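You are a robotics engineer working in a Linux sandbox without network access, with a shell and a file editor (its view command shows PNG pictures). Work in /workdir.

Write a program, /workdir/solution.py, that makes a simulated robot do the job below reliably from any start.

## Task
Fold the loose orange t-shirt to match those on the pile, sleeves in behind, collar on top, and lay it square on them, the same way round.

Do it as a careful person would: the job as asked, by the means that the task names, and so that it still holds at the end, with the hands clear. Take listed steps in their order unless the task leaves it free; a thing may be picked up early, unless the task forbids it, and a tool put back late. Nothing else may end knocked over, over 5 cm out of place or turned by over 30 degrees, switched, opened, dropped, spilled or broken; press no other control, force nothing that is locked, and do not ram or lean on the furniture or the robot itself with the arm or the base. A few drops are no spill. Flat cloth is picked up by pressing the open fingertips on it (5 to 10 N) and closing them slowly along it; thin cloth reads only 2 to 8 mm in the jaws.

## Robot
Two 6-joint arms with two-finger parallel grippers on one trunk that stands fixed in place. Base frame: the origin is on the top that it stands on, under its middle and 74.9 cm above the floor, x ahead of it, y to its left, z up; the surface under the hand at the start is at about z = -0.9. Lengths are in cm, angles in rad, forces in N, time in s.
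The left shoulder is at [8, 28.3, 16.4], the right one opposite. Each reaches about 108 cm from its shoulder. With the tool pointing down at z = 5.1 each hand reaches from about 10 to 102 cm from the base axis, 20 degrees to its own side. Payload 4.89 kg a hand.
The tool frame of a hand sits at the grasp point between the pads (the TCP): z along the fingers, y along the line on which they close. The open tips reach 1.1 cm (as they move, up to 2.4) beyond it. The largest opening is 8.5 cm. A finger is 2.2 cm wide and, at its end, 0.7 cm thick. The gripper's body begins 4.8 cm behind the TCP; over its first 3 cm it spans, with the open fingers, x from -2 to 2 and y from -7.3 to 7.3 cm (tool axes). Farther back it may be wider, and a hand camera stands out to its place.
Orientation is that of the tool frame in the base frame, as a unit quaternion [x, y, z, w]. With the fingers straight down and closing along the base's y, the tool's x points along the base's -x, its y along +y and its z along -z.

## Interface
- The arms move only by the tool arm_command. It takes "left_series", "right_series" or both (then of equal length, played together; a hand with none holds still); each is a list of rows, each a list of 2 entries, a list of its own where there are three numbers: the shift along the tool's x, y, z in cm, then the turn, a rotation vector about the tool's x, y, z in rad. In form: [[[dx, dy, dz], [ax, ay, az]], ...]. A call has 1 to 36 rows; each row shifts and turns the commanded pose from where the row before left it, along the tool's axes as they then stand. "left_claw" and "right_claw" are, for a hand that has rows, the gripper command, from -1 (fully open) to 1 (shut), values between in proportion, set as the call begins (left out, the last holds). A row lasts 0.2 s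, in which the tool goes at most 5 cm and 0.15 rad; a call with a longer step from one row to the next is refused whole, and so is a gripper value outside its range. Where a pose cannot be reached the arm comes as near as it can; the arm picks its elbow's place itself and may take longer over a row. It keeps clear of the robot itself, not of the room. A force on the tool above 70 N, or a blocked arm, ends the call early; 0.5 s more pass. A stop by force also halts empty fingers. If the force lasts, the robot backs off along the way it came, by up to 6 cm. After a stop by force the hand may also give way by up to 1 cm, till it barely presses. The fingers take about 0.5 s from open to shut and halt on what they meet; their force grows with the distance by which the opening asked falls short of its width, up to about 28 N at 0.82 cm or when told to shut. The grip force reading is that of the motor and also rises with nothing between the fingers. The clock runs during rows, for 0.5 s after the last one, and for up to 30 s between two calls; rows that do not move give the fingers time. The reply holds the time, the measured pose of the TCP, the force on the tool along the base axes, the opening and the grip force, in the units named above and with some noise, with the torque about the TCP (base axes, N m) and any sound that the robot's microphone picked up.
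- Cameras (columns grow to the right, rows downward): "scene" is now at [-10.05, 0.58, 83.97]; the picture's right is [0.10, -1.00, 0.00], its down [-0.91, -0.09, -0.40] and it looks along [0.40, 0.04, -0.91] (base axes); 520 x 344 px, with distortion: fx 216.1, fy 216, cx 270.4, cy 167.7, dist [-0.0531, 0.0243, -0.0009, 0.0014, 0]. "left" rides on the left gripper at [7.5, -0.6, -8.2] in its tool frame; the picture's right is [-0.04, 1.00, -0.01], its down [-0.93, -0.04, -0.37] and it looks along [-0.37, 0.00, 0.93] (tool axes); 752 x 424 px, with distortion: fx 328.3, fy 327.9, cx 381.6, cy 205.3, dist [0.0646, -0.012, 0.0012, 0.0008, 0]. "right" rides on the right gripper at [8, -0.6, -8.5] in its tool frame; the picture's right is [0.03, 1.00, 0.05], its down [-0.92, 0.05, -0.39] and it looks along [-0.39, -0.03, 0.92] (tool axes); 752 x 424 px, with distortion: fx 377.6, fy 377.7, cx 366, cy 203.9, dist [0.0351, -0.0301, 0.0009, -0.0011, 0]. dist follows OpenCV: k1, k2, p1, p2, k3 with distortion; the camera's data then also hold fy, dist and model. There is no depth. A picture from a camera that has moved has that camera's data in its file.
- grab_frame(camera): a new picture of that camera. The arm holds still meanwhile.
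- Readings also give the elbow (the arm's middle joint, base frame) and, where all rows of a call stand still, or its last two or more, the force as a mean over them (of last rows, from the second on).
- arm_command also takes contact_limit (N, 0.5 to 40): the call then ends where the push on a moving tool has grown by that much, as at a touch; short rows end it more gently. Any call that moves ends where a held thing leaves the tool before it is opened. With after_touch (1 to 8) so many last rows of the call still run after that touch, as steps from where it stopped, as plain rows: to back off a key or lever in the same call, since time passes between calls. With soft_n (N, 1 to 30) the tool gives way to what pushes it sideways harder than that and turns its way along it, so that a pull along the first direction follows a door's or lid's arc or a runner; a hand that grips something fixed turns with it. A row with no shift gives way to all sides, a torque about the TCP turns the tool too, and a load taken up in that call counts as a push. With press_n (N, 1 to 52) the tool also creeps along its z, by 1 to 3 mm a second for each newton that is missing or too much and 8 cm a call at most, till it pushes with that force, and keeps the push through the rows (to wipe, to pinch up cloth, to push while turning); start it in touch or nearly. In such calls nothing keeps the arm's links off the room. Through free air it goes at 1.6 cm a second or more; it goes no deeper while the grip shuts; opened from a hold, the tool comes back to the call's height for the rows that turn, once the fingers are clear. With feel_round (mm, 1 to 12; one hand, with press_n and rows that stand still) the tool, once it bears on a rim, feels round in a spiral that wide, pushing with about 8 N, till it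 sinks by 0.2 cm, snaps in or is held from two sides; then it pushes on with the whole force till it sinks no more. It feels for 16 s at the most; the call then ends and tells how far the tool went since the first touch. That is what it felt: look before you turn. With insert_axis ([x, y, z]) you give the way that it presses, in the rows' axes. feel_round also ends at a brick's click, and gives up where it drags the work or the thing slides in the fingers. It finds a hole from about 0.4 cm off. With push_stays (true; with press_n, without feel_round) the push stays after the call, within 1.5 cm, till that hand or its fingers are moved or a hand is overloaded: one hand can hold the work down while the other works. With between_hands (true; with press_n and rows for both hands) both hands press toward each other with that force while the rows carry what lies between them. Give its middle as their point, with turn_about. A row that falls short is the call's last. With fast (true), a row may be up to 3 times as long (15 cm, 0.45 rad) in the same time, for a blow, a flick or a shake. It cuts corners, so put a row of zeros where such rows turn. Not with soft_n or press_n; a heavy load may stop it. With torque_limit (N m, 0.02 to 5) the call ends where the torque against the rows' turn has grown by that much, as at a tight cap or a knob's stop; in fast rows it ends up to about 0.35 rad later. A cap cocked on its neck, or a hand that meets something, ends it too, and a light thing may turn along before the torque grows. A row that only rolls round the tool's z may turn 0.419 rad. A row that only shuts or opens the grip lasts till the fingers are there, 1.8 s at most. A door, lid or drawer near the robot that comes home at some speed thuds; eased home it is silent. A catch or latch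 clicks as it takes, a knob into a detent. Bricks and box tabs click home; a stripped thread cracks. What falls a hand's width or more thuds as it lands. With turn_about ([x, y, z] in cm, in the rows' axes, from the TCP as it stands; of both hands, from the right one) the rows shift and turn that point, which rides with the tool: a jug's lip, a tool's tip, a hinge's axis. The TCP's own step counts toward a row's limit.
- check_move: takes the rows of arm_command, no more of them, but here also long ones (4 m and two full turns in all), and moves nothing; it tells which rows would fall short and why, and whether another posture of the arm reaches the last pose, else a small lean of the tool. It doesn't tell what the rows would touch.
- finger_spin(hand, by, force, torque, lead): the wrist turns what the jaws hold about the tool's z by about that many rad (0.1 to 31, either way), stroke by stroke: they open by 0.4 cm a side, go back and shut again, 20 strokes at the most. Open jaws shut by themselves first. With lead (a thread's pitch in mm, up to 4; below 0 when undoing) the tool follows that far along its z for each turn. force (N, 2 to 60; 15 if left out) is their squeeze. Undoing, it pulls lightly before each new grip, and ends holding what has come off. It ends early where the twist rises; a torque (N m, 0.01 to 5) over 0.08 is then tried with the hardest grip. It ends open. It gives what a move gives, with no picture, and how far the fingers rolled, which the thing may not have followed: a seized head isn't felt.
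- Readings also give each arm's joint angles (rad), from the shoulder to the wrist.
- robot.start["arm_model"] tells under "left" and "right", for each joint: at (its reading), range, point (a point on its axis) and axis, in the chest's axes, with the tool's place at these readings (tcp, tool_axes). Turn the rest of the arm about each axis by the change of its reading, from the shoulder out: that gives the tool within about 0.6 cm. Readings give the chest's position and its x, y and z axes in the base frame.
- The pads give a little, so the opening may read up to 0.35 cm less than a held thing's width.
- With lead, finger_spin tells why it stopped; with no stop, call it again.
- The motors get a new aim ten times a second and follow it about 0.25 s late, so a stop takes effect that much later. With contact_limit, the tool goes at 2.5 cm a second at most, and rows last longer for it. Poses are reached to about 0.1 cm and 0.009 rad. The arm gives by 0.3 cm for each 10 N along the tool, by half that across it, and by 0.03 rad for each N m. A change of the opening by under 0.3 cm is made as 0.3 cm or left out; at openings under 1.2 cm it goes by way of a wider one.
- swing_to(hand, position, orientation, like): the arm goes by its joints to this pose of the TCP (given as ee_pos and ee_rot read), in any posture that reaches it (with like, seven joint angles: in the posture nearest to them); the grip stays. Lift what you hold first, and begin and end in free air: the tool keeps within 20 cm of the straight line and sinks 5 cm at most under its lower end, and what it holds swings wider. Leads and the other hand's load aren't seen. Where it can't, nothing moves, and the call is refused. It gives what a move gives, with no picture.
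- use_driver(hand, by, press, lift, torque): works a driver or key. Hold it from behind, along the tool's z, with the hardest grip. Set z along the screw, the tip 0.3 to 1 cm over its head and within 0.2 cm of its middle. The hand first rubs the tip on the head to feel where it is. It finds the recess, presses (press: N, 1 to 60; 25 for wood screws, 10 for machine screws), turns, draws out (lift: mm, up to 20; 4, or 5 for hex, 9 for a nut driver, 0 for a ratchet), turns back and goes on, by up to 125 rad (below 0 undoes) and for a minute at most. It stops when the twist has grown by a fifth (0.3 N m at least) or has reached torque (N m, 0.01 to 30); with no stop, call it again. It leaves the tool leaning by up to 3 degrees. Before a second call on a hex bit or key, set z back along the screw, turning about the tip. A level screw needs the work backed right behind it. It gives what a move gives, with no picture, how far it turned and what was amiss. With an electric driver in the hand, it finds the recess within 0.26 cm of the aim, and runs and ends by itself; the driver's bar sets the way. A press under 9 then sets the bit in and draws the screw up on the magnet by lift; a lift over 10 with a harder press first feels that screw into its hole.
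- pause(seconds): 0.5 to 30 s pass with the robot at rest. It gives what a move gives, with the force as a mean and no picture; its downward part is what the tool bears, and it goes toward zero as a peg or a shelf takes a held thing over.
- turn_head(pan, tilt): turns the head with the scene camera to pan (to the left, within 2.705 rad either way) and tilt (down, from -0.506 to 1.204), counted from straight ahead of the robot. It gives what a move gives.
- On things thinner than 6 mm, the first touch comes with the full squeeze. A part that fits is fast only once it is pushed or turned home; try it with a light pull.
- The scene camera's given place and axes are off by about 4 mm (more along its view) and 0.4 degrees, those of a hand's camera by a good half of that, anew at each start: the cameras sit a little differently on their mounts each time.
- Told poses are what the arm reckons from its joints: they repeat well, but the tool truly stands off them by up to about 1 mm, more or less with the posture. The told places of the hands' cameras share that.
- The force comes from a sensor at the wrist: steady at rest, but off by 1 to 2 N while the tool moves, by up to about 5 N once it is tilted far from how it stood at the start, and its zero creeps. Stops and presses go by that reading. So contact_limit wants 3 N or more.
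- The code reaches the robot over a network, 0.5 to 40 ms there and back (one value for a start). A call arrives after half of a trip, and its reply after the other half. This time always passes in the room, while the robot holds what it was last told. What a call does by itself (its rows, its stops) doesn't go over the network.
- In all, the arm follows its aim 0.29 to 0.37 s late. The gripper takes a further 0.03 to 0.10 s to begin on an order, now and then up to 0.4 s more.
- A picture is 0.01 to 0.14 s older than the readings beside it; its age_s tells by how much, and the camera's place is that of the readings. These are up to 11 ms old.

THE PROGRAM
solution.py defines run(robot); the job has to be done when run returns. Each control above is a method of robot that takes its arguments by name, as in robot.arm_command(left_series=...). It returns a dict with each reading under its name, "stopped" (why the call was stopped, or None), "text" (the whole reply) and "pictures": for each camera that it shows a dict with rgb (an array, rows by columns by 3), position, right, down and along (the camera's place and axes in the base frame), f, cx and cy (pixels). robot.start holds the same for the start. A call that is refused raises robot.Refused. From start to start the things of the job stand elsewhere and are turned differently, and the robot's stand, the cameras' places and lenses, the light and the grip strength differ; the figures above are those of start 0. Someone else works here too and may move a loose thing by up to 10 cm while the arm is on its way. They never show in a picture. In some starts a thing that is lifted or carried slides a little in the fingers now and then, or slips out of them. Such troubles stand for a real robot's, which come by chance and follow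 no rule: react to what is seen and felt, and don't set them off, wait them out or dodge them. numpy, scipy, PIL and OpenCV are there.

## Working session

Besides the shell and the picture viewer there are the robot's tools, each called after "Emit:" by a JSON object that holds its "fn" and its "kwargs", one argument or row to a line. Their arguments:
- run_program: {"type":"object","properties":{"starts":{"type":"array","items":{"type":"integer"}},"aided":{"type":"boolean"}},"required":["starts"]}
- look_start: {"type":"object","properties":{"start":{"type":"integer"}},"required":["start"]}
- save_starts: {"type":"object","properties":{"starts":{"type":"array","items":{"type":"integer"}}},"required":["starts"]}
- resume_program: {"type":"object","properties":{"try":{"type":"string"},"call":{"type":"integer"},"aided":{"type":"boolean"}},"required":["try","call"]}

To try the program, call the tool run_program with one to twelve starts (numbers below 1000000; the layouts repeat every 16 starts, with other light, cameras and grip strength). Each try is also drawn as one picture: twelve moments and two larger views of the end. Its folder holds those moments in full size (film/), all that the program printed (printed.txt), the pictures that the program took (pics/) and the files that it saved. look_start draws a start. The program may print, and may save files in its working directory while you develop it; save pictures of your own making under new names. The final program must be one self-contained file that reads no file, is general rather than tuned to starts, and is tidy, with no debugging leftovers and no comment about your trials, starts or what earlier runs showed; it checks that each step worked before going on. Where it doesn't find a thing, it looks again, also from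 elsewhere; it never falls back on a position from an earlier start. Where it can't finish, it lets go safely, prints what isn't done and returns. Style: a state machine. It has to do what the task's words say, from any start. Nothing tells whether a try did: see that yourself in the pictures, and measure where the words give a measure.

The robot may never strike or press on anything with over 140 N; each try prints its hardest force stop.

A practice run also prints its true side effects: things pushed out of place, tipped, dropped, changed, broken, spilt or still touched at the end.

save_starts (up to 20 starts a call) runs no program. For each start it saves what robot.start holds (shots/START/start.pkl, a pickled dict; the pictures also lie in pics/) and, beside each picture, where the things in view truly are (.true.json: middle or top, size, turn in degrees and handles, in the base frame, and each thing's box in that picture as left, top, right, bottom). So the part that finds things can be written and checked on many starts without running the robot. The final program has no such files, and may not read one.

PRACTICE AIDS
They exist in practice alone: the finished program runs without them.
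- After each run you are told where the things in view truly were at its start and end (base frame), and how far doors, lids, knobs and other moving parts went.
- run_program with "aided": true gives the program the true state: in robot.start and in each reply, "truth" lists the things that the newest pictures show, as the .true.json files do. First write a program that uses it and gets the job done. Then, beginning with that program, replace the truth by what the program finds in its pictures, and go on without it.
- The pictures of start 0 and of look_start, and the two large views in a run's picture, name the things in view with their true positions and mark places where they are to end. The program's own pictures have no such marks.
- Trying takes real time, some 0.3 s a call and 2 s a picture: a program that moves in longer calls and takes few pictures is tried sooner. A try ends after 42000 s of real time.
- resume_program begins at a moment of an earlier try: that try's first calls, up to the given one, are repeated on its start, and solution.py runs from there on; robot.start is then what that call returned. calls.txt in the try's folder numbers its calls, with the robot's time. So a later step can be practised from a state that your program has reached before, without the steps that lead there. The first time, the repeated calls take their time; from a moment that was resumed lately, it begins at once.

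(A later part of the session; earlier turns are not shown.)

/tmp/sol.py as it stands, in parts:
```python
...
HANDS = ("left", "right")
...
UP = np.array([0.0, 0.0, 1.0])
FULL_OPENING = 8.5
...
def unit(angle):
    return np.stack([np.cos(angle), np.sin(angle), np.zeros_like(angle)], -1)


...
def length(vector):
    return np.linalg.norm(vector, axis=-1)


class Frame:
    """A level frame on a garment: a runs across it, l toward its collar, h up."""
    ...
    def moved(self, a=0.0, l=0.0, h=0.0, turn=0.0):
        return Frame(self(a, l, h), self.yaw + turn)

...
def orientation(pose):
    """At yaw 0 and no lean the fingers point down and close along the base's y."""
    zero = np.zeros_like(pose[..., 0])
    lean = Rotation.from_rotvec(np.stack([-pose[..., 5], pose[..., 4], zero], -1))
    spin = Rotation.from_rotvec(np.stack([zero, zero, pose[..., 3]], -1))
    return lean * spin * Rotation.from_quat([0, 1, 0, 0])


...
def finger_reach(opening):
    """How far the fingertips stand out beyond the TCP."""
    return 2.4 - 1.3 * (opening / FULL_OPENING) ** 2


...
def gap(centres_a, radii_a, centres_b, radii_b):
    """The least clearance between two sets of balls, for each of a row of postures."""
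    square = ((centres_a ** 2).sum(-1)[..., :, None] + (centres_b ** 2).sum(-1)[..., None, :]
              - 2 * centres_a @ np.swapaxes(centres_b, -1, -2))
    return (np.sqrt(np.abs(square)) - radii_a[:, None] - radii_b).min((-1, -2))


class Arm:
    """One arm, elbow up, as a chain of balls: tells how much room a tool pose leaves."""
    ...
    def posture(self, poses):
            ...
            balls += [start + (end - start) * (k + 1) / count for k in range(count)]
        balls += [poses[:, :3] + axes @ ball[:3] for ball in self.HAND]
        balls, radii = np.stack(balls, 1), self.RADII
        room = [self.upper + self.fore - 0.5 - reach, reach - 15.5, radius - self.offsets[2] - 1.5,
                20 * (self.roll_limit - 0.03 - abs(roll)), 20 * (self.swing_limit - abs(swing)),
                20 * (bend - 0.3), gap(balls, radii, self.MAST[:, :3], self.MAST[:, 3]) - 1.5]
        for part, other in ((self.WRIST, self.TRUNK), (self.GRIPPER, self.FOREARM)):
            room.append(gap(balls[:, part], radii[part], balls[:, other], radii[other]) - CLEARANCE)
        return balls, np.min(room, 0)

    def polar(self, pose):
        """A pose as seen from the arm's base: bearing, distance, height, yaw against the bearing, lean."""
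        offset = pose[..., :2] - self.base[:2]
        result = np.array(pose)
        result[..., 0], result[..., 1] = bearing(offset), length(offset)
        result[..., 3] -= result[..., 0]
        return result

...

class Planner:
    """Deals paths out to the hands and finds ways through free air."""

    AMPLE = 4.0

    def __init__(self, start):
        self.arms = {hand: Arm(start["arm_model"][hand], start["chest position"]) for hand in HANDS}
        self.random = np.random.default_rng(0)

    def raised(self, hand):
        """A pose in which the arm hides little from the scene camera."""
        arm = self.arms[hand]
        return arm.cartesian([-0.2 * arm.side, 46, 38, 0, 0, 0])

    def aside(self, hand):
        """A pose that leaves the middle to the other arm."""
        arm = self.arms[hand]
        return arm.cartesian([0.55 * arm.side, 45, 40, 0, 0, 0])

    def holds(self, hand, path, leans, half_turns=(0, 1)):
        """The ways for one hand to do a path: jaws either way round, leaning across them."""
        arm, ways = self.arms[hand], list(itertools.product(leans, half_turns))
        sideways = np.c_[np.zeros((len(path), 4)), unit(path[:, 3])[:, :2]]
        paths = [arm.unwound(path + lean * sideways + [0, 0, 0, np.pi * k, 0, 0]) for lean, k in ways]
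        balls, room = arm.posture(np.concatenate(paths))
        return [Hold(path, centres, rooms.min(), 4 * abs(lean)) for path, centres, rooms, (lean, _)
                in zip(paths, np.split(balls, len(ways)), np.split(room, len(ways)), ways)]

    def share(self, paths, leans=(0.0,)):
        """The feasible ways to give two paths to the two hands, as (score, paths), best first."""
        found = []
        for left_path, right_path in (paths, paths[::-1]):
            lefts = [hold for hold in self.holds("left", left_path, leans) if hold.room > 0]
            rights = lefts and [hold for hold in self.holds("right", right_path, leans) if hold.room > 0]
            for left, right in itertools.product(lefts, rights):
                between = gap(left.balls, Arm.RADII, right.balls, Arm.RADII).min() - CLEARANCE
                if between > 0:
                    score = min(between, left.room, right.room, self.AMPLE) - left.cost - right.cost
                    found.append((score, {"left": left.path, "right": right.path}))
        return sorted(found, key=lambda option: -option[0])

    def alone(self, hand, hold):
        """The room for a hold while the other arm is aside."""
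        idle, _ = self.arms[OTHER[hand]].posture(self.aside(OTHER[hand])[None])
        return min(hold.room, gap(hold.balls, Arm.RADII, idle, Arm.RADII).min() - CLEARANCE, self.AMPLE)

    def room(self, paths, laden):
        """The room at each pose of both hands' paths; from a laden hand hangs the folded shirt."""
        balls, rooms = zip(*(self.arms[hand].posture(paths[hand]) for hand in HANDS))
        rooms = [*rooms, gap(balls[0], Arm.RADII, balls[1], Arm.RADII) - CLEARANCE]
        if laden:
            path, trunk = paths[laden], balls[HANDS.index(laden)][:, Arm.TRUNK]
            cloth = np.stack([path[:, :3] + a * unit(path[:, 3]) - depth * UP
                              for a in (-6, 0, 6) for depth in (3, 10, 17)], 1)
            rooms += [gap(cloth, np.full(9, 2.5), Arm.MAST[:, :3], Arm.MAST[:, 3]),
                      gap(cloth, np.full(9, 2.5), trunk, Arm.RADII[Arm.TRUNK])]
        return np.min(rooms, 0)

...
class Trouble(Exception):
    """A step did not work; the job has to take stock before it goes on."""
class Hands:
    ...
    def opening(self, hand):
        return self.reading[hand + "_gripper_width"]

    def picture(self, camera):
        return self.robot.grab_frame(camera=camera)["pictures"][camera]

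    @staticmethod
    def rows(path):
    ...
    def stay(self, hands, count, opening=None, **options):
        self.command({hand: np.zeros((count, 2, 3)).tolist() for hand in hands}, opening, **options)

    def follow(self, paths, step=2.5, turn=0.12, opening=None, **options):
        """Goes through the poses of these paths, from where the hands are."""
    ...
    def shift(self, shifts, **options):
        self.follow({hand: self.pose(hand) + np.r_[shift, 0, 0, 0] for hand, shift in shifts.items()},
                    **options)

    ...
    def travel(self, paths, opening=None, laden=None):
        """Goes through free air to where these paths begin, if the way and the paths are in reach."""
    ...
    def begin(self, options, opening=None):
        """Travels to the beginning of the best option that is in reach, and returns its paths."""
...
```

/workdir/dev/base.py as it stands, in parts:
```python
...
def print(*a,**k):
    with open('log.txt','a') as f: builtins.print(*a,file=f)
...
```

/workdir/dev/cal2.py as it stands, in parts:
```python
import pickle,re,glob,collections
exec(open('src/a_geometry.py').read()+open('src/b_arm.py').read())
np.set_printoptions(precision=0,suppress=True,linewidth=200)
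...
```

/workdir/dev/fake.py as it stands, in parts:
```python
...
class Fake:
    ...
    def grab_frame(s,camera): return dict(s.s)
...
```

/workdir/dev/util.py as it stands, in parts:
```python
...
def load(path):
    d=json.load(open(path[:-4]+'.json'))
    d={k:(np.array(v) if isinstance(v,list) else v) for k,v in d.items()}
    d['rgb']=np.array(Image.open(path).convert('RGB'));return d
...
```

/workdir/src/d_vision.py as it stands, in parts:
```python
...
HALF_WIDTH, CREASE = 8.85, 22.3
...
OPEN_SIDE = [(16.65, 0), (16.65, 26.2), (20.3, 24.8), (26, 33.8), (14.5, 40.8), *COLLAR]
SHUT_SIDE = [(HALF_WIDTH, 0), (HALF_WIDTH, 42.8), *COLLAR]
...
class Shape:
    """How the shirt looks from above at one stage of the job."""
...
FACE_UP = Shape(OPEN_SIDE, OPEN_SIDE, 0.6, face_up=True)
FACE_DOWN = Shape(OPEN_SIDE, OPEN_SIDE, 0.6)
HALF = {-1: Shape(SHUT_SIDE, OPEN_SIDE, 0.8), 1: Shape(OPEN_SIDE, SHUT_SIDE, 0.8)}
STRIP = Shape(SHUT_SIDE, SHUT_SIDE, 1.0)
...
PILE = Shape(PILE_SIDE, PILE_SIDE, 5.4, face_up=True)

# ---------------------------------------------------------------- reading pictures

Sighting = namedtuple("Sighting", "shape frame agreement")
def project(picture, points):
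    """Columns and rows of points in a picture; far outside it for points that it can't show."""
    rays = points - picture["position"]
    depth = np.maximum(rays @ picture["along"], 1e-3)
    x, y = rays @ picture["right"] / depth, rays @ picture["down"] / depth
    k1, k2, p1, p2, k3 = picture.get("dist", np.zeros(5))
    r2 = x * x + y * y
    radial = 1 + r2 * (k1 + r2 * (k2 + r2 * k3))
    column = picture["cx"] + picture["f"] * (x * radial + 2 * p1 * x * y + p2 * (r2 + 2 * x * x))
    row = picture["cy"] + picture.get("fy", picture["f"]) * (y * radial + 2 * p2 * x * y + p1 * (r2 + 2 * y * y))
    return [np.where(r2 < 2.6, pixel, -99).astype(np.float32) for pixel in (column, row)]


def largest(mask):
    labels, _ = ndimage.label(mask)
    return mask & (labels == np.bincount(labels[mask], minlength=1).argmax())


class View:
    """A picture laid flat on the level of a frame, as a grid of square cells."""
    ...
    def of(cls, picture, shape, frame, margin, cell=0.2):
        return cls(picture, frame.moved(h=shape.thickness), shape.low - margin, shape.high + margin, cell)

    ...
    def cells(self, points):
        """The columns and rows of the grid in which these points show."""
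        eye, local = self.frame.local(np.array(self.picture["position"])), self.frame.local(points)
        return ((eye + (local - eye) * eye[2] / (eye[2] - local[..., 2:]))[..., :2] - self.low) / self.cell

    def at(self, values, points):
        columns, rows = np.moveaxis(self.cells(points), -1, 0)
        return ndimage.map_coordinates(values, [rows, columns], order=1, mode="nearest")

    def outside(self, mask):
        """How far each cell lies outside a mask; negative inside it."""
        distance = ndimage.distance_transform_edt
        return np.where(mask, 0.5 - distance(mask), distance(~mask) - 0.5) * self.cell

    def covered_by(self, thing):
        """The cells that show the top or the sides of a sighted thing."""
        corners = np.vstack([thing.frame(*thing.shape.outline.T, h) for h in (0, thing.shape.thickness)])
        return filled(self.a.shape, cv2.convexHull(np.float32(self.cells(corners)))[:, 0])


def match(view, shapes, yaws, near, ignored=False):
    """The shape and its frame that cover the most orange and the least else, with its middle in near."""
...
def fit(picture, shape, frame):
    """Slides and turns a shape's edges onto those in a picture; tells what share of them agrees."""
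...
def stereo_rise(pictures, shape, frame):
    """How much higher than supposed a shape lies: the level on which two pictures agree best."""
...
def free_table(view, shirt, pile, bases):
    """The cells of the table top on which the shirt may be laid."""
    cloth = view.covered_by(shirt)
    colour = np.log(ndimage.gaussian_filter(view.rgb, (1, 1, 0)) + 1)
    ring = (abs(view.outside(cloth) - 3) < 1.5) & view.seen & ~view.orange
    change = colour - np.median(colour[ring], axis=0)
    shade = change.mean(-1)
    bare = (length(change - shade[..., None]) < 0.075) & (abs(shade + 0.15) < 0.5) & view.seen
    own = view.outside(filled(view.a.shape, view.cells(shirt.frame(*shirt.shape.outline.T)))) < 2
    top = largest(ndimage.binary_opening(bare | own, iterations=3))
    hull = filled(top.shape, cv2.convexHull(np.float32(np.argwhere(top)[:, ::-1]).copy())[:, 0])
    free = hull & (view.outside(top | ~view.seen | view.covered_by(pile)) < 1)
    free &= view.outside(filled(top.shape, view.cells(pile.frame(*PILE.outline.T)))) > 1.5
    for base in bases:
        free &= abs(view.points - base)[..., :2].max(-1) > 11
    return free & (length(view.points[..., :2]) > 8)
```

View /tmp/m.png

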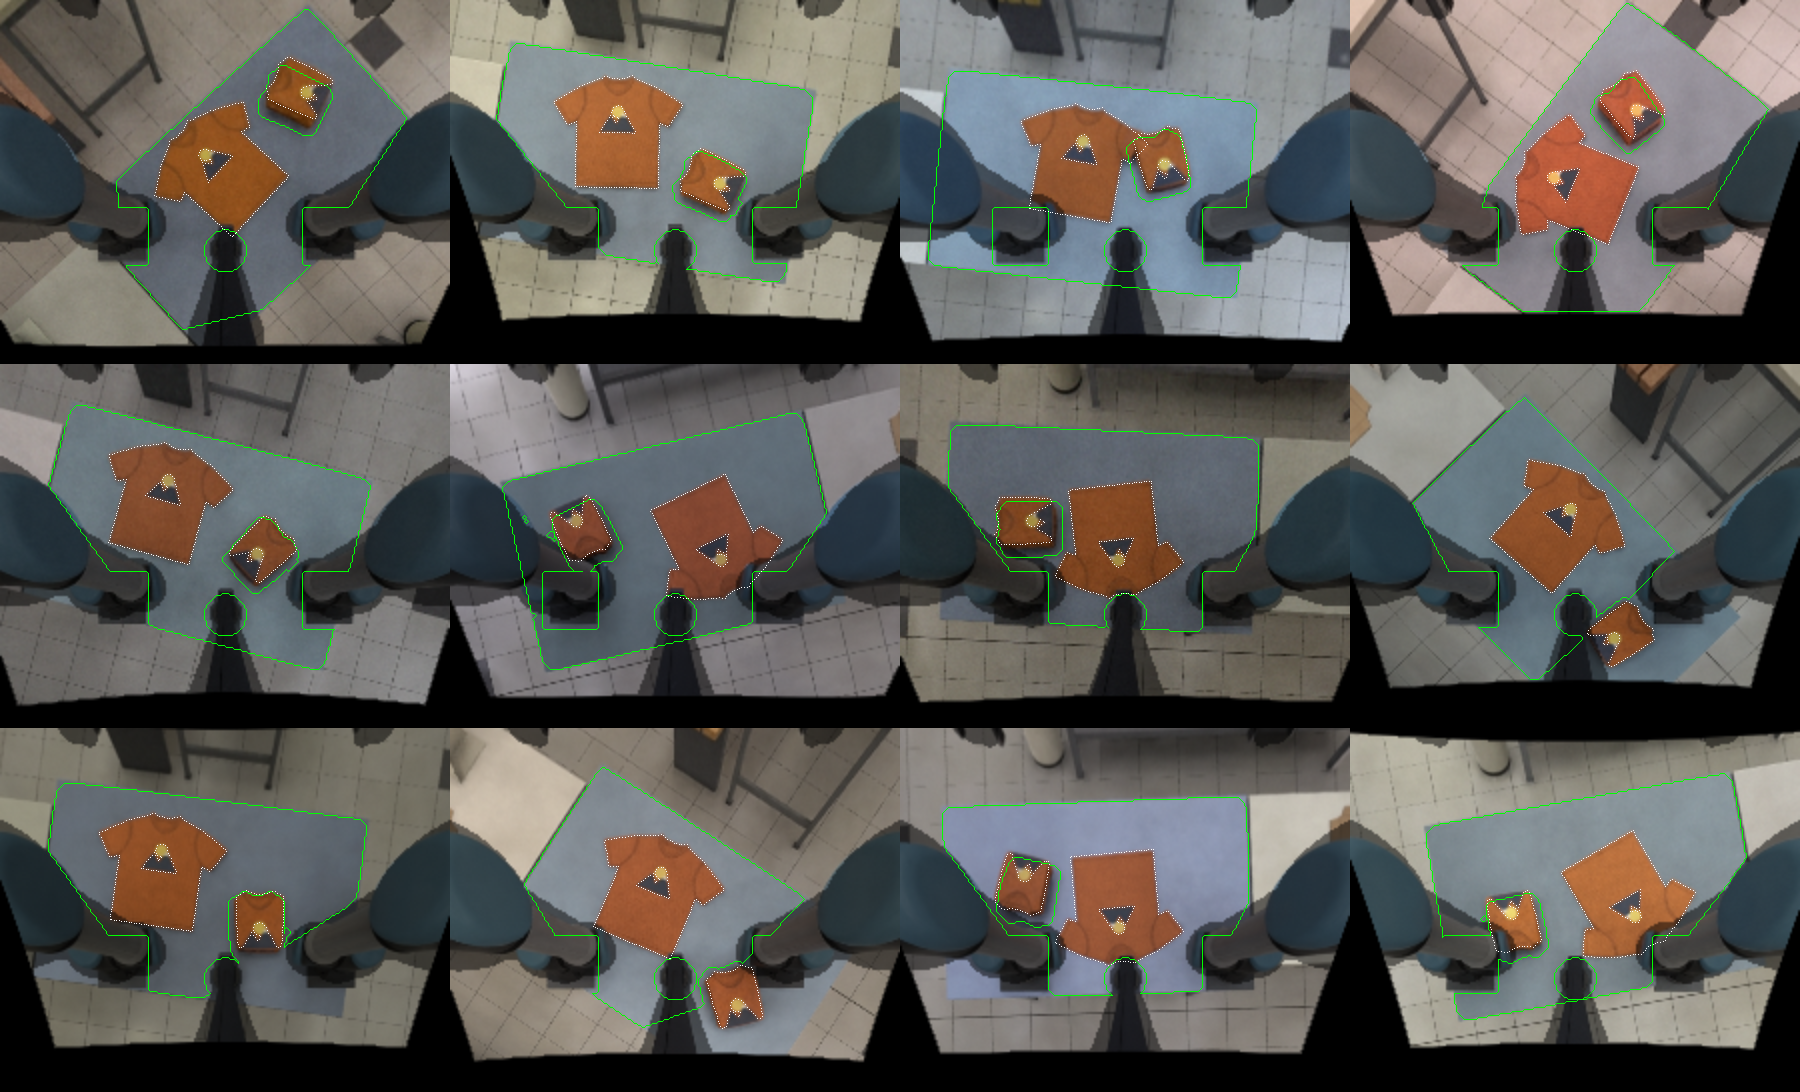

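```bash
cd /workdir && python - <<'E'
import re
p='src/d_vision.py';s=open(p).read()
s=s.replace('''    top = largest(ndimage.binary_opening(bare | own, iterations=3))
''','''    top = ndimage.binary_opening(bare | own, iterations=3)
    top &= largest(top | (view.outside(view.covered_by(pile)) < 4))
''')
open(p,'w').write(s)
p='src/b_arm.py';s=open(p).read()
s=s.replace('''        self.random = np.random.default_rng(0)
''','''        self.random = np.random.default_rng(0)
        self.pile = None

    def posture(self, hand, poses, on_pile=False):
        """An arm's balls and room at each pose; the pile counts too, unless the work is on it."""
        balls, room = self.arms[hand].posture(poses)
        if self.pile and not on_pile:
            local = self.pile.frame.local(balls[:, Arm.WRIST])
            nearest = np.clip(local, [*PILE.low, 0], [*PILE.high, PILE.thickness + 0.5])
            room = np.minimum(room, 2 * (length(local - nearest) - Arm.RADII[Arm.WRIST]).min(1))
        return balls, room
''')
s=s.replace('def holds(self, hand, path, leans, half_turns=(0, 1)):','def holds(self, hand, path, leans=(0.0,), half_turns=(0, 1), on_pile=False):')
s=s.replace('balls, room = arm.posture(np.concatenate(paths))','balls, room = self.posture(hand, np.concatenate(paths), on_pile)')
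s=s.replace('zip(*(self.arms[hand].posture(paths[hand]) for hand in HANDS))','zip(*(self.posture(hand, paths[hand]) for hand in HANDS))')
s=s.replace('''            path, trunk = paths[laden], balls[HANDS.index(laden)][:, Arm.TRUNK]
            cloth = np.stack([path[:, :3] + a * unit(path[:, 3]) - depth * UP
                              for a in (-6, 0, 6) for depth in (3, 10, 17)], 1)
''','''            cloth, trunk = hanging(paths[laden]), balls[HANDS.index(laden)][:, Arm.TRUNK]
''')
s=s.replace('''class Planner:''','''def hanging(pose):
    """Nine points spread over the folded shirt as it hangs from a hand."""
    return np.stack([pose[..., :3] + a * unit(pose[..., 3]) - depth * UP
                     for a in (-6, 0, 6) for depth in (3, 10, 17)], -2)


def ranked(options):
    """Those of the (score, ...) options that have room, best first."""
    return sorted(options, key=lambda option: -option[0])


class Planner:''')
s=s.replace('''"""Those of the (score, ...) options that have room, best first."""
    ''','')
s=s.replace('return sorted(found, key=lambda option: -option[0])','return ranked(found)')
open(p,'w').write(s)
p='src/c_hands.py';s=open(p).read()
s=s.replace('''    def picture(self, camera):
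        return self.robot.grab_frame(camera=camera)["pictures"][camera]

''','')
s=s.rstrip('\n')+'''

    def touch(self, poses, cloth_top, force=7):
        """Sets the open fingertips on the cloth at these poses and presses them on it."""
        near, low = {}, {}
        for hand, pose in poses.items():
            lean = length(pose[4:])
            tips = finger_reach(self.opening(hand)) * np.cos(lean) + 1.1 * np.sin(lean)
            near[hand], low[hand] = (np.r_[pose[:2] + rise * pose[4:], cloth_top + tips + rise, pose[3:]]
                                     for rise in (2.0, 0.3))
        self.follow(near)
        self.follow(low, step=0.5, contact_limit=6)
        self.stay(poses, 3, press_n=force)

    def pinch(self, hands):
        """Shuts the pressing fingers along the cloth."""
        self.stay(hands, 1, opening=0, press_n=7)
        self.shift(dict.fromkeys(hands, 0.6 * UP), opening=0)

    def scoop(self, hands, inward):
        """Shuts the pressing fingers on an edge while the inner one stays put, so the shirt isn't dragged."""
        openings = np.linspace(self.opening(next(iter(hands))), 1.3, 6)
        for before, after in zip(openings, openings[1:]):
            step = inward * (before - after) / 2 + UP * (finger_reach(after) - finger_reach(before))
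            self.shift(dict.fromkeys(hands, step), opening=after, press_n=6)
        self.shift(dict.fromkeys(hands, 0.5 * UP), opening=0)

    def check_grip(self, hands, least):
        if min(map(self.opening, hands)) < least:
            raise Trouble("the jaws hold too little cloth")
'''
open(p,'w').write(s)
E
cat > src/e_eyes.py <<'E'


# ---------------------------------------------------------------- looking

Mount = namedtuple("Mount", "place lean spread rows")


def camera_mount(start, hand):
    """A hand camera's place on the tool and its window above the fingertips."""
    picture = start["pictures"][hand]
    inverse = Rotation.from_quat(start[hand + "_ee_rot"]).inv()
    place = inverse.apply(np.subtract(picture["position"], start[hand + "_ee_pos"]))
    along = inverse.apply(picture["along"])
    pitch = np.arctan2(-along[0], along[2])
    top, bottom = pitch - np.arctan(picture["cy"] / picture["f"]), np.arctan2(place[0] - 1.4, 1.3 - place[2])
    spread = np.array([0.85 * picture["cx"] / picture["f"], np.tan((bottom - top) / 2)])
    return Mount(place, (top + bottom) / 2, spread, int(picture["cy"] + picture["f"] * np.tan(bottom - pitch)))


class Eyes:
    """Finds things with the scene camera and measures them with a hand camera."""

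    def __init__(self, hands):
        self.hands, self.robot, self.planner = hands, hands.robot, hands.planner
        self.mounts = {hand: camera_mount(self.robot.start, hand) for hand in HANDS}

    def picture(self, camera, laden=None):
        """A picture, with the balls of all that may stand before the table."""
        picture = dict(self.robot.grab_frame(camera=camera)["pictures"][camera])
        if camera in self.mounts:
            picture["rgb"] = picture["rgb"][:self.mounts[camera].rows]
        balls = [np.c_[arm.posture(self.hands.pose(hand)[None])[0][0], Arm.RADII]
                 for hand, arm in self.planner.arms.items()]
        if laden:
            balls.append(np.c_[hanging(self.hands.pose(laden)), np.full(9, 6.5)])
        picture["robot"] = np.vstack([Arm.MAST, *balls])
        return picture

    def overviews(self):
        """Yields scene pictures, each with the head or the arms placed differently."""
        for posture, pan in itertools.product((self.planner.raised, self.planner.aside), (0, -1.0, 1.0)):
            goals = {hand: posture(hand) for hand in HANDS}
            if pan == 0 and not self.hands.travel(goals, FULL_OPENING):
                for hand in HANDS + HANDS[:1]:
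                    self.hands.travel({hand: goals[hand]}, FULL_OPENING)
            self.robot.turn_head(pan=pan, tilt=1.2)
            yield self.picture("scene")

    def measure(self, thing):
        """Looks straight down on a sighted thing from two places; returns its sighting and a picture."""
        shape, options = thing.shape, []
        corners = thing.frame(*shape.outline.T, shape.thickness)
        for (hand, mount), turn in itertools.product(self.mounts.items(), np.arange(12) * np.pi / 6):
            frame = thing.frame.moved(*shape.middle, shape.thickness, turn)
            needed = ((abs(frame.local(corners)[:, :2]).max(0) + (8, 3.5)) / mount.spread).max()
            for height in {min(needed, 64), min(needed, 54)}:
                path = frame.pose([-8, 0], 0, height, lean_l=mount.lean)
                path[:, :3] -= orientation(path).apply(mount.place)
                hold, = self.planner.holds(hand, path, half_turns=(0,))
                room = self.planner.alone(hand, hold)
                twist = abs(self.planner.arms[hand].polar(hold.path[0])[3])
                if room > 0:
                    options.append((room - needed / 5 - (needed - height) / 5 - twist / 4, {hand: hold.path}))
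        (hand, path), = self.hands.begin(ranked(options), FULL_OPENING).items()
        pictures = []
        for pose in path:
            self.hands.follow({hand: [pose, pose]})
            pictures.append(self.picture(hand))
        rise = stereo_rise(pictures, shape, thing.frame)
        return fit(pictures[1], shape, thing.frame.moved(h=rise)), pictures[1]


def table_view(picture, height, cell=0.8):
    return View(picture, Frame(height * UP, 0), (-95, -45), (95, 105), cell)


def find(picture, shapes, table, expected=None, pile=None):
    """The one of these shapes that a scene picture shows best, anywhere or round an expected sighting."""
    level = np.mean([shape.thickness for shape in shapes])
    view = table_view(picture, table + level)
    middle, radius, yaws = np.zeros(3), 88, np.arange(0, 2 * np.pi, 0.1)
    if expected:
        middle, radius = expected.frame(*expected.shape.middle), 26
        yaws = expected.frame.yaw + np.arange(-0.6, 0.61, 0.075)
    near = length((view.points - middle)[..., :2]) < radius
    shape, frame = match(view, shapes, yaws, near, view.covered_by(pile) if pile else False)
    return fit(picture, shape, frame.moved(h=-level))


def has_moved(thing, before, now):
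    """Whether the orange round a thing differs between two scene pictures."""
    old, new = (View.of(picture, thing.shape, thing.frame, 6, cell=0.4) for picture in (before, now))
    changed = ndimage.binary_opening((old.orange ^ new.orange) & old.seen & new.seen, np.ones((3, 3)))
    return changed.sum() * old.cell ** 2 > 10
E
cat > src/f_folds.py <<'E'


# ---------------------------------------------------------------- the folds

# Each path begins above its grasp, then at it; its last two poses draw the opened fingers clear.
FOLD_LINE = HALF_WIDTH + 0.65
HEM_BITE, PACKET_BITE = 3.6, 4.4
HANGING_LENGTH = 22.2 - PACKET_BITE
LEANS = (0.0, -0.3, 0.3)
LAYING_POSES = 11


def turn_over_paths(shirt, spot, side):
    """Lifts the shirt by a fold line and lays it face down on the spot; the short side falls on its back."""
    start, end = shirt(0, 21, 44), spot(-28.2 * side, 21, 44)
    bars = [Frame(start + share * (end - start), shirt.yaw + share * (spot.yaw - shirt.yaw))
            for share in (1 - np.cos(np.linspace(0, np.pi, 13))) / 2]
    share = np.linspace(0, 1, LAYING_POSES)
    return [np.vstack([shirt.pose(-side * FOLD_LINE * np.array([1, 1, 0.5]), l, [10, 2, 23]),
                       [bar.pose(0, l - 21, 0) for bar in bars],
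                       spot.pose(side * (36.2 * share - 28.2), l, 37.8 - 34.8 * share, lean_a=0.5 * side * share),
                       spot.pose(12 * side, l, [5, 14], lean_a=[0.5 * side, 0])]) for l in (40.2, 2.0)]


def side_paths(shirt, side):
    """Takes sleeve and hem corner of the face-down shirt and lays that side over its back."""
    share = np.linspace(0, 1, 17)[1:]
    paths = []
    for a, l in ((22.7, 33.4), (15.0, 2.0)):
        radius = a - FOLD_LINE
        across = FOLD_LINE + radius * np.cos(np.pi * share) + share
        height = 2.9 + 0.5 * share + 0.75 * (radius - 3) * np.sin(np.pi * share)
        paths.append(np.vstack([shirt.pose(side * a, l, [10, 2]),
                                shirt.pose(side * across, l, height, lean_a=-0.6 * side * share),
                                shirt.pose(side * (across[-1] - 3), l, [5.4, 14], lean_a=[-0.6 * side, 0])]))
    return paths


def hem_paths(shirt):
    """Takes the strip by its hem, the wrists leaning apart, and lays the hem on the shoulders."""
    share = np.linspace(0, 1, 23)[1:]
    end = 44.2 - HEM_BITE
    along = HEM_BITE + (end - HEM_BITE) * (1 - np.cos(np.pi * share)) / 2
    height = 3.2 + 1.3 * share + 12.5 * np.sin(np.pi * share)
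    return [np.vstack([shirt.pose(5.9 * side, HEM_BITE / 2 - 0.85, [10, 2], np.pi / 2, 0.3 * side),
                       shirt.pose(5.9 * side, along, height, np.pi / 2, 0.3 * side, 0.5 * share),
                       shirt.pose(5.9 * side, end + 4.5, [6, 14], np.pi / 2, 0.3 * side, [0.5, 0])])
            for side in (-1, 1)]


def lift_path(packet):
    """Takes the packet by its crease and peels it off the table till it hangs."""
    rise = np.linspace(0, 1, 4)
    return np.vstack([packet.pose(0, CREASE + PACKET_BITE / 2 - 0.85, [10, 2.5], np.pi / 2, lean_l=-0.08),
                      packet.pose(0, CREASE + PACKET_BITE + (HANGING_LENGTH - 2) * np.r_[rise, 1],
                                  3.4 + np.r_[HANGING_LENGTH * rise, HANGING_LENGTH + 8], np.pi / 2)])


def lay_path(pile, tilt):
    """Lays the hanging packet on the pile, collar end first. The last three poses let go of it."""
    def by_lower_finger(l, h, lean, opening):
        reach, half = finger_reach(opening), opening / 2 + 0.7
        return pile.pose(0, l - reach * np.sin(lean) + half * np.cos(lean),
                         PILE.thickness + h + reach * np.cos(lean) + half * np.sin(lean), np.pi / 2, lean_l=-lean)

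    down = np.linspace((41.6, HANGING_LENGTH + 0.5, 0), (20.25 + PACKET_BITE, 1.15, tilt), 7)
    release = [(20.6 + PACKET_BITE, 0.5, tilt), (20.0, 0.7, tilt), (17.5, 12, 0)]
    return np.array([by_lower_finger(42.3, HANGING_LENGTH + 3, 0, 0.9)]
                    + [by_lower_finger(*point, 0.9) for point in down]
                    + [by_lower_finger(*point, 3.5) for point in release])


def lay_options(planner, pile, hand, half_turn):
    """The ways for a hand that holds the packet to lay it on the pile, as (score, path), best first."""
    options = []
    for tilt in (0.6, 0.45, 0.3):
        hold, = planner.holds(hand, lay_path(pile, tilt), half_turns=(1 - half_turn,), on_pile=True)
        room = planner.alone(hand, hold)
        if room > 0:
            options.append((room - 10 * (0.6 - tilt), hold.path))
    return ranked(options)


def lift_options(planner, packet, lays):
    """The ways to take up the packet from which it can be laid, as (score, paths, half turn), best first."""
    options = []
    for (hand, half_turn), ways in lays.items():
        hold, = planner.holds(hand, lift_path(packet), half_turns=(half_turn,))
        room = planner.alone(hand, hold)
        if ways and room > 0:
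            options.append((room + ways[0][0], {hand: hold.path}, half_turn))
    return ranked(options)


def all_lays(planner, pile):
    return {grip: lay_options(planner, pile, *grip) for grip in itertools.product(HANDS, (0, 1))}


def spots(view, free, shirt):
    """Places where the turned shirt lies on the free table, as (score, frame, side), best first."""
    margin = -view.outside(free)
    middles = np.array([(x, y, shirt.origin[2]) for x in range(24, 69, 4) for y in range(-32, 33, 4)])
    found = []
    for side, turn in itertools.product((-1, 1), np.linspace(-1.6, 1.6, 17)):
        frame = Frame(np.zeros(3), shirt.yaw + turn).moved(l=-22)
        margins = view.at(margin, middles[:, None] + frame(*HALF[-side].edge[::4].T)).min(1)
        found += [(min(least, 4) - 0.5 * abs(turn), Frame(middle + frame.origin, frame.yaw), side)
                  for middle, least in zip(middles, margins) if least > 0]
    return ranked(found)


def turn_over_options(planner, shirt, pile, places):
    """The ways to turn the shirt over onto a spot where all later steps are in reach, best first."""
    lays = all_lays(planner, pile)
    options, best = [], -np.inf
    for score, spot, side in places[:1500]:
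        steps = (lambda: planner.share([path[1::4] for path in hem_paths(spot)]),
                 lambda: planner.share([path[1::4] for path in side_paths(spot, -side)], LEANS),
                 lambda: lift_options(planner, spot, lays),
                 lambda: planner.share(turn_over_paths(shirt, spot, side), LEANS))
        for step in steps:
            ways = step() if score > best else []
            if not ways:
                break
            score += min(ways[0][0] - Planner.AMPLE, 0)
        else:
            options += [(score - rank, paths, spot, side) for rank, (_, paths) in enumerate(ways[:3])]
            best = max(best, score)
    return ranked(options)
E
python - <<'E'
p='/workdir/src/d_vision.py';s=open(p).read()
s=s.replace("HALF = {-1: Shape(SHUT_SIDE, OPEN_SIDE, 0.8), 1: Shape(OPEN_SIDE, SHUT_SIDE, 0.8)}","HALF = {-1: Shape(OPEN_SIDE, SHUT_SIDE, 0.8), 1: Shape(SHUT_SIDE, OPEN_SIDE, 0.8)}  # by the open side")
open(p,'w').write(s)
p='/workdir/src/f_folds.py';s=open(p).read()
s=s.replace("options.append((room + ways[0][0], {hand","options.append((min(room, ways[0][0]), {hand")
open(p,'w').write(s)
E
cat > dev/tp.py <<'E'
import sys,glob,time,os;sys.path.insert(0,'dev');sys.path.insert(0,'/tmp')
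os.system('cat src/[a-f]*.py > /tmp/sol.py')
from util import load,pickle
from sol import *
R=pickle.load(open('/tmp/R.pkl','rb'));out=[]
for s,(p,a,b) in R.items():
    st=pickle.load(open(f'shots/{s}/start.pkl','rb'));P=Planner(st)
    shirt=Sighting(FACE_UP,Frame(*a),1);pile=P.pile=Sighting(PILE,Frame(*b),1)
    v=table_view(p,0);free=free_table(v,shirt,pile,[a.base for a in P.arms.values()])
    t=time.time();pl=spots(v,free,shirt.frame);o=turn_over_options(P,shirt.frame,pile.frame,pl)
    lays=all_lays(P,pile.frame)
    print(s,len(pl),'%.1fs'%(time.time()-t),len(o),{k[0][0]+str(k[1]):round(float(w[0][0]),1) for k,w in lays.items() if w},end=' ')
    print('pick',[[round(float(x[0]),1) for x in P.share([q[:4] for q in turn_over_paths(shirt.frame,shirt.frame,sd)],LEANS)[:1]] for sd in (-1,1)],end=' ')
    im=np.uint8(np.clip(v.rgb,0,255));im=cv2.resize(im,None,fx=2,fy=2)
    if o:
        sc,paths,S,side=o[0]
        print('score %.1f side %d'%(sc,side),[round(float(x[0][0]),1) if x else None for x in (P.share(turn_over_paths(shirt.frame,S,side),LEANS),P.share(side_paths(S,-side),LEANS),P.share(hem_paths(S)),lift_options(P,S,lays))],end='')
        cv2.polylines(im,[np.int32(v.cells(S(*HALF[-side].outline.T))*2)],True,(255,255,255))
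        for h,c in (('left',(0,255,0)),('right',(255,0,255))): cv2.polylines(im,[np.int32(v.cells(paths[h][:,:3]*[1,1,0])*2)],False,c)
    print(flush=True);out.append(im[::-1])
cv2.imwrite('/tmp/m.png',np.vstack([np.hstack(out[i:i+4]) for i in (0,4,8)])[...,::-1])
E
python dev/tp.py
```

```text
0 380 1.4s 48 {'r0': 4.0} pick [[4.0], [-0.9]] score -4.2 side 1 [-0.9, 3.0, None, 4.0]
1 802 2.1s 0 {} pick [[1.2], [-2.1]] 
3 383 0.8s 0 {'r0': -1.1, 'r1': -1.1} pick [[2.4], []] 
4 85 0.3s 12 {'l0': 1.4, 'r0': 2.5, 'r1': 2.5} pick [[3.9], [1.5]] score -5.0 side 1 [1.1, 3.4, None, 2.5]
6 838 2.5s 0 {'l0': 0.7, 'l1': 0.6, 'r1': 0.7} pick [[], []] 
7 1544 4.6s 24 {'l0': 4.0, 'l1': 4.0} pick [[2.3], []] score -0.7 side -1 [2.3, 4.0, None, 4.0]
10 1528 3.8s 124 {'l0': 4.0} pick [[3.7], [2.8]] score 1.3 side -1 [2.8, 4.0, None, 4.0]
11 1284 3.9s 0 {} pick [[3.4], [2.8]] 
12 826 2.5s 0 {'r0': 0.7, 'r1': 3.1} pick [[], []] 
13 1465 4.2s 57 {'r1': 4.0} pick [[1.8], [-0.3]] score -0.2 side -1 [1.8, 4.0, None, 4.0]
14 1433 4.8s 0 {} pick [[2.8], [1.5]] 
15 1364 4.6s 50 {'l0': 4.0, 'l1': 4.0} pick [[-0.7], []] score -2.5 side -1 [-0.7, 4.0, None, 4.0]
```

View /tmp/m.png

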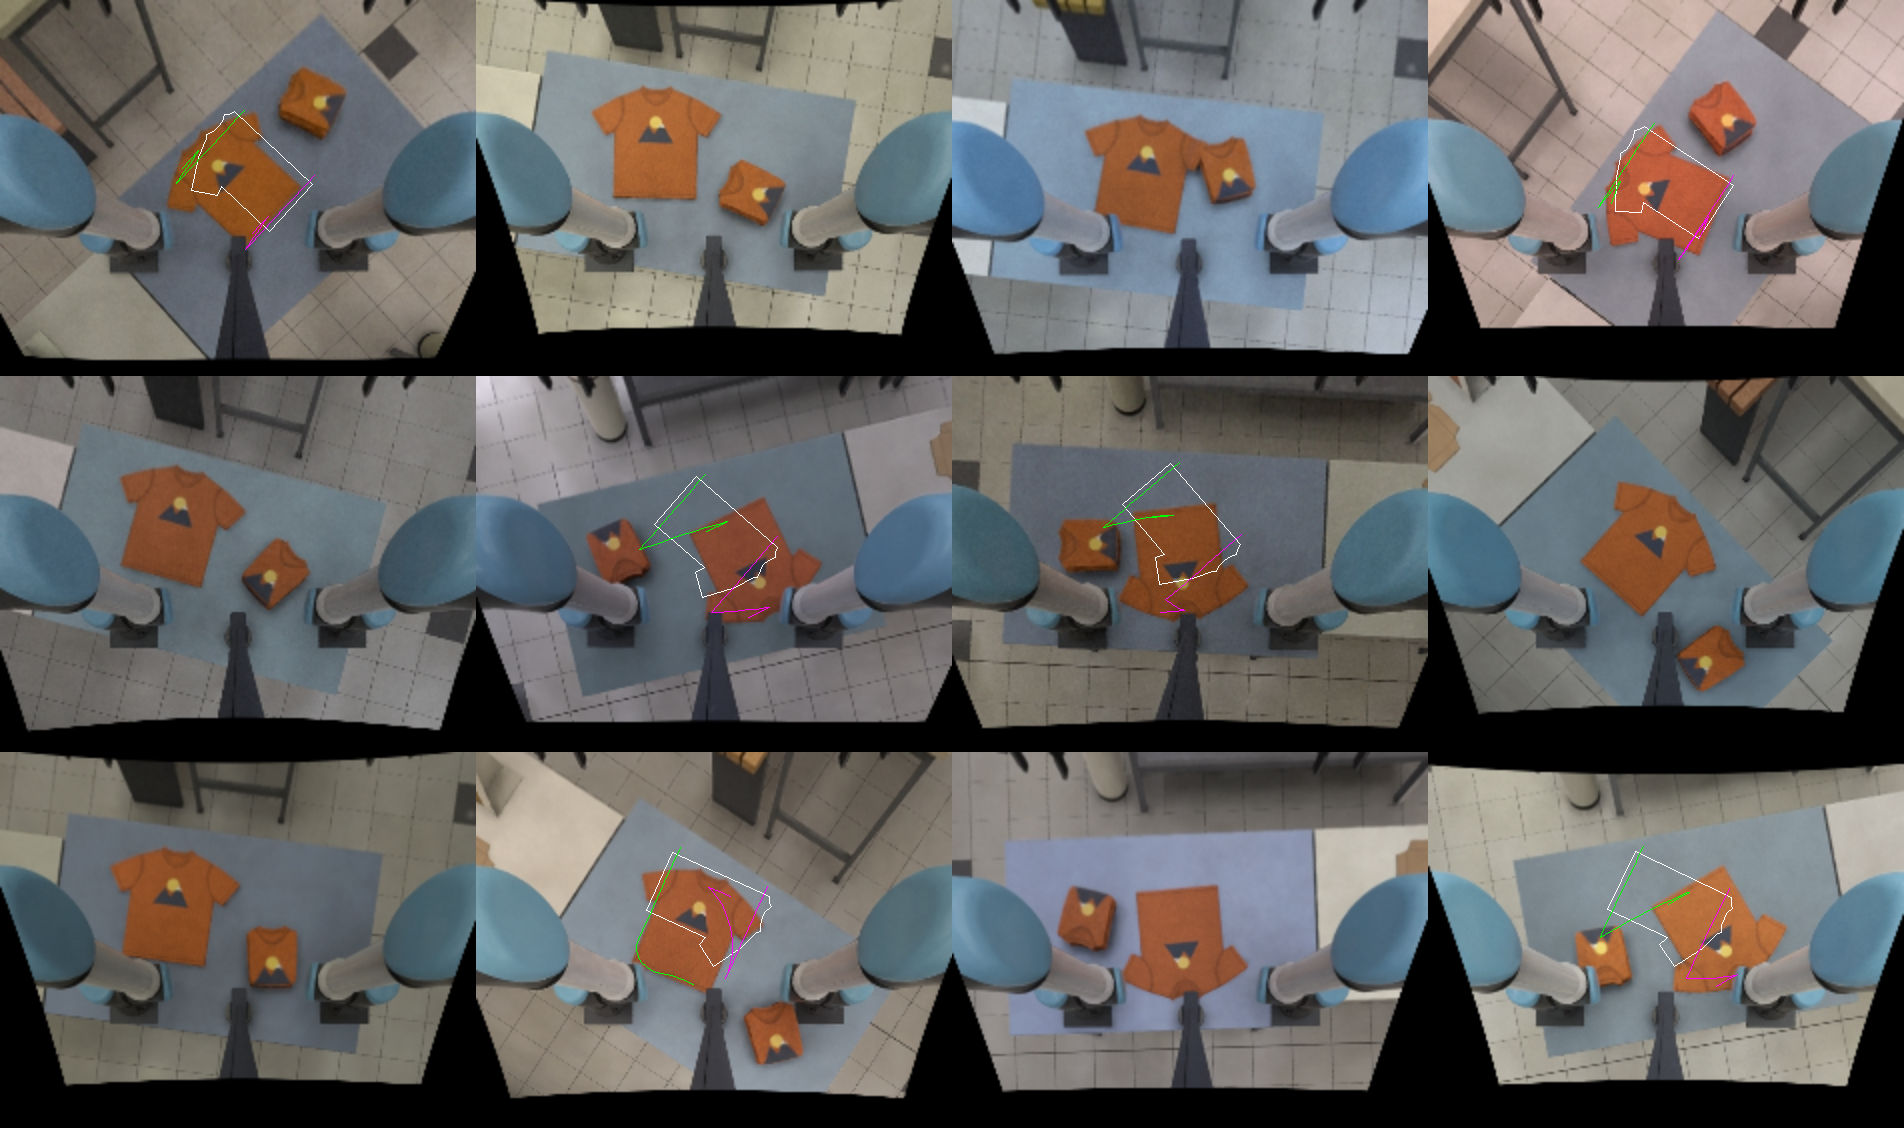

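```bash
cd /workdir && cat > dev/diag.py <<'E'
import sys,glob,time,os;sys.path.insert(0,'dev');sys.path.insert(0,'/tmp')
src=''.join(open(f).read() for f in sorted(glob.glob('src/[a-f]*.py')))
src=src.replace("        return balls, np.min(room, 0)","        self.parts=np.array(room)\n        return balls, np.min(room, 0)")
open('/tmp/sol.py','w').write(src)
from util import load,pickle
from sol import *
R=pickle.load(open('/tmp/R.pkl','rb'))
N='far near axis roll swing bend mast trunk forearm'.split()
def setup(s):
    p,a,b=R[s];st=pickle.load(open(f'shots/{s}/start.pkl','rb'));P=Planner(st)
    shirt=Sighting(FACE_UP,Frame(*a),1);pile=P.pile=Sighting(PILE,Frame(*b),1);return P,shirt.frame,pile.frame
def why(P,hand,path,k,lean=0,on_pile=False):
    h,=P.holds(hand,path,(lean,),(k,),on_pile);q=P.arms[hand].parts
    return h,'%s%d %.1f '%(hand[0],k,h.room)+','.join('%s%.1f@%d'%(N[i],q[i].min(),q[i].argmin()) for i in range(9) if q[i].min()<1)
if __name__=='__main__':
    print(pickle.load(open('shots/0/start.pkl','rb'))['arm_model']['left']['range'])
    for s in (1,3,6,11,14):
        P,F,Q=setup(s);print(s,'lay',' | '.join(why(P,h,lay_path(Q,.6),k,0,True)[1] for h in HANDS for k in (0,1)))
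    for s in (6,12,15):
        P,F,Q=setup(s)
        for side in (-1,1):
            ps=[q[:4] for q in turn_over_paths(F,F,side)]
            for a,b in (ps,ps[::-1]):
                L=[why(P,'left',a,k) for k in (0,1)];Rr=[why(P,'right',b,k) for k in (0,1)]
                print(s,side,' | '.join(x[1] for x in L+Rr),gap(L[0][0].balls,Arm.RADII,Rr[0][0].balls,Arm.RADII).round(1))
    P,F,Q=setup(13)
    for deg in (0,30,60,90,120,150,180):
        S=Frame((45,0,0),np.radians(deg)).moved(l=-22);ps=hem_paths(S)
        if deg>90: ps=ps[::-1]
        L=[why(P,'left',ps[0],k) for k in (0,1)];Rr=[why(P,'right',ps[1],k) for k in (0,1)]
        print(deg,' | '.join(x[1] for x in L+Rr),['%.1f@%d'%(g.min(),g.argmin()) for l in L for r in Rr for g in [gap(l[0].balls,Arm.RADII,r[0].balls,Arm.RADII)]])
E
python dev/diag.py
```

```text
[[-2.96706, 2.96706], [-1.65806, 1.95477], [0.0, 0.0], [0.03491, 2.86234], [-1.15192, 4.76475], [-2.96706, 2.96706], [-3.05433, 3.05433]]
1 lay l0 2.0  | l1 2.0  | r0 -18.2 near-0.2@6,axis-5.2@9,roll-18.2@9,mast-11.0@7,trunk-8.9@9 | r1 -11.0 near-0.2@6,axis-5.2@9,mast-11.0@7,trunk-8.9@9
3 lay l0 -2.3 roll-2.3@9 | l1 6.4  | r0 -4.1 near-3.9@9,trunk-4.1@9 | r1 -4.1 near-3.9@9,trunk-4.1@9
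6 lay l0 0.7 mast0.7@9 | l1 0.7 mast0.7@9 | r0 0.7 mast0.7@9 | r1 -12.2 roll-12.2@0,mast0.7@9
11 lay l0 -7.1 mast-7.1@4 | l1 -7.1 mast-7.1@4 | r0 -7.6 mast-7.6@9 | r1 -7.6 mast-7.6@9
14 lay l0 -1.7 mast-1.7@0 | l1 -1.7 mast-1.7@0 | r0 -3.5 far-3.5@9 | r1 -3.5 far-3.5@9
6 -1 l0 9.1  | l1 -2.9 roll-2.9@0 | r0 -1.2 far-1.2@3 | r1 -1.2 far-1.2@3 [ 2.5  3.7  0.9 -5.4]
6 -1 l0 1.2  | l1 -9.6 roll-9.6@3 | r0 -8.7 far-8.7@3 | r1 -8.7 far-8.7@3 [21.2 21.2 21.6 21.8]
6 1 l0 9.1  | l1 0.2 roll0.2@3 | r0 -1.2 far-1.2@3 | r1 -1.2 far-1.2@3 [-0.3  0.6 -1.3 -5.4]
6 1 l0 -2.6 near-2.4@1,trunk-2.6@1 | l1 -2.6 near-2.4@1,trunk-2.6@1 | r0 -8.7 far-8.7@3 | r1 -8.7 far-8.7@3 [21.8 21.8 21.8 21.8]
12 -1 l0 9.5  | l1 -4.4 roll-4.4@0 | r0 0.0 far0.0@3 | r1 0.0 far0.0@3 [ 2.3  3.1 -0.  -4.6]
12 -1 l0 0.9 trunk0.9@1 | l1 -6.5 roll-6.5@3,trunk0.9@1 | r0 -10.1 far-10.1@3 | r1 -10.1 far-10.1@3 [20.5 20.5 20.9 21.2]
12 1 l0 9.5  | l1 -1.1 roll-1.1@3 | r0 0.0 far0.0@3 | r1 0.0 far0.0@3 [-3.5 -2.8 -2.4 -4.6]
12 1 l0 -5.4 near-5.2@1,mast-0.6@0,trunk-5.4@1 | l1 -5.4 near-5.2@1,mast-0.6@0,trunk-5.4@1 | r0 -10.1 far-10.1@3 | r1 -10.1 far-10.1@3 [21.2 20.6 21.5 21.2]
15 -1 l0 1.9  | l1 1.9  | r0 -3.3 roll-3.3@0 | r1 9.3  [-0.5 -0.1  0.1 -1. ]
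15 -1 l0 5.0  | l1 5.0  | r0 -12.9 near-2.9@1,roll-12.9@3,trunk-3.1@1 | r1 -3.1 near-2.9@1,trunk-3.1@1 [21.8 21.8 21.8 21.8]
15 1 l0 1.9  | l1 1.9  | r0 0.3 roll0.3@3 | r1 9.3  [-1.2 -1.1 -0.9 -1. ]
15 1 l0 5.0  | l1 5.0  | r0 -7.8 near-5.6@1,axis0.8@2,mast0.1@0,trunk-7.8@0 | r1 -7.8 near-5.6@1,axis0.8@2,mast0.1@0,trunk-7.8@0 [21.8 21.8 21.8 21.8]
0 l0 6.9  | l1 6.9  | r0 6.9  | r1 6.9  ['1.6@24', '-2.5@23', '5.3@24', '1.6@24']
30 l0 -0.0 roll-0.0@0 | l1 8.8  | r0 0.0 far0.0@24 | r1 0.0 far0.0@24 ['1.6@23', '-2.5@24', '5.3@24', '1.6@23']
60 l0 -16.9 roll-16.9@24 | l1 10.2  | r0 -4.8 far-4.8@24 | r1 -4.8 far-4.8@24 ['1.6@23', '-2.5@23', '5.3@24', '1.6@23']
90 l0 -5.9 near0.5@24,roll-5.9@24,trunk0.3@24 | l1 0.3 near0.5@24,trunk0.3@24 | r0 -3.2 far-3.2@24,roll0.4@0 | r1 -3.2 far-3.2@24 ['1.6@24', '-2.5@24', '5.3@23', '1.6@24']
120 l0 2.3  | l1 7.9  | r0 -10.5 roll-10.5@0 | r1 8.4  ['-1.3@24', '-1.3@24', '-2.5@23', '-1.3@24']
150 l0 -6.5 near-6.4@24,trunk-6.5@24 | l1 -6.5 near-6.4@24,trunk-6.5@24 | r0 -4.8 roll-4.8@24,mast1.0@24 | r1 1.0 mast1.0@24 ['1.6@24', '5.3@23', '-2.5@23', '1.6@23']
180 l0 2.7  | l1 2.7  | r0 2.7  | r1 2.7  ['1.6@23', '5.3@23', '-2.5@23', '1.6@23']
```

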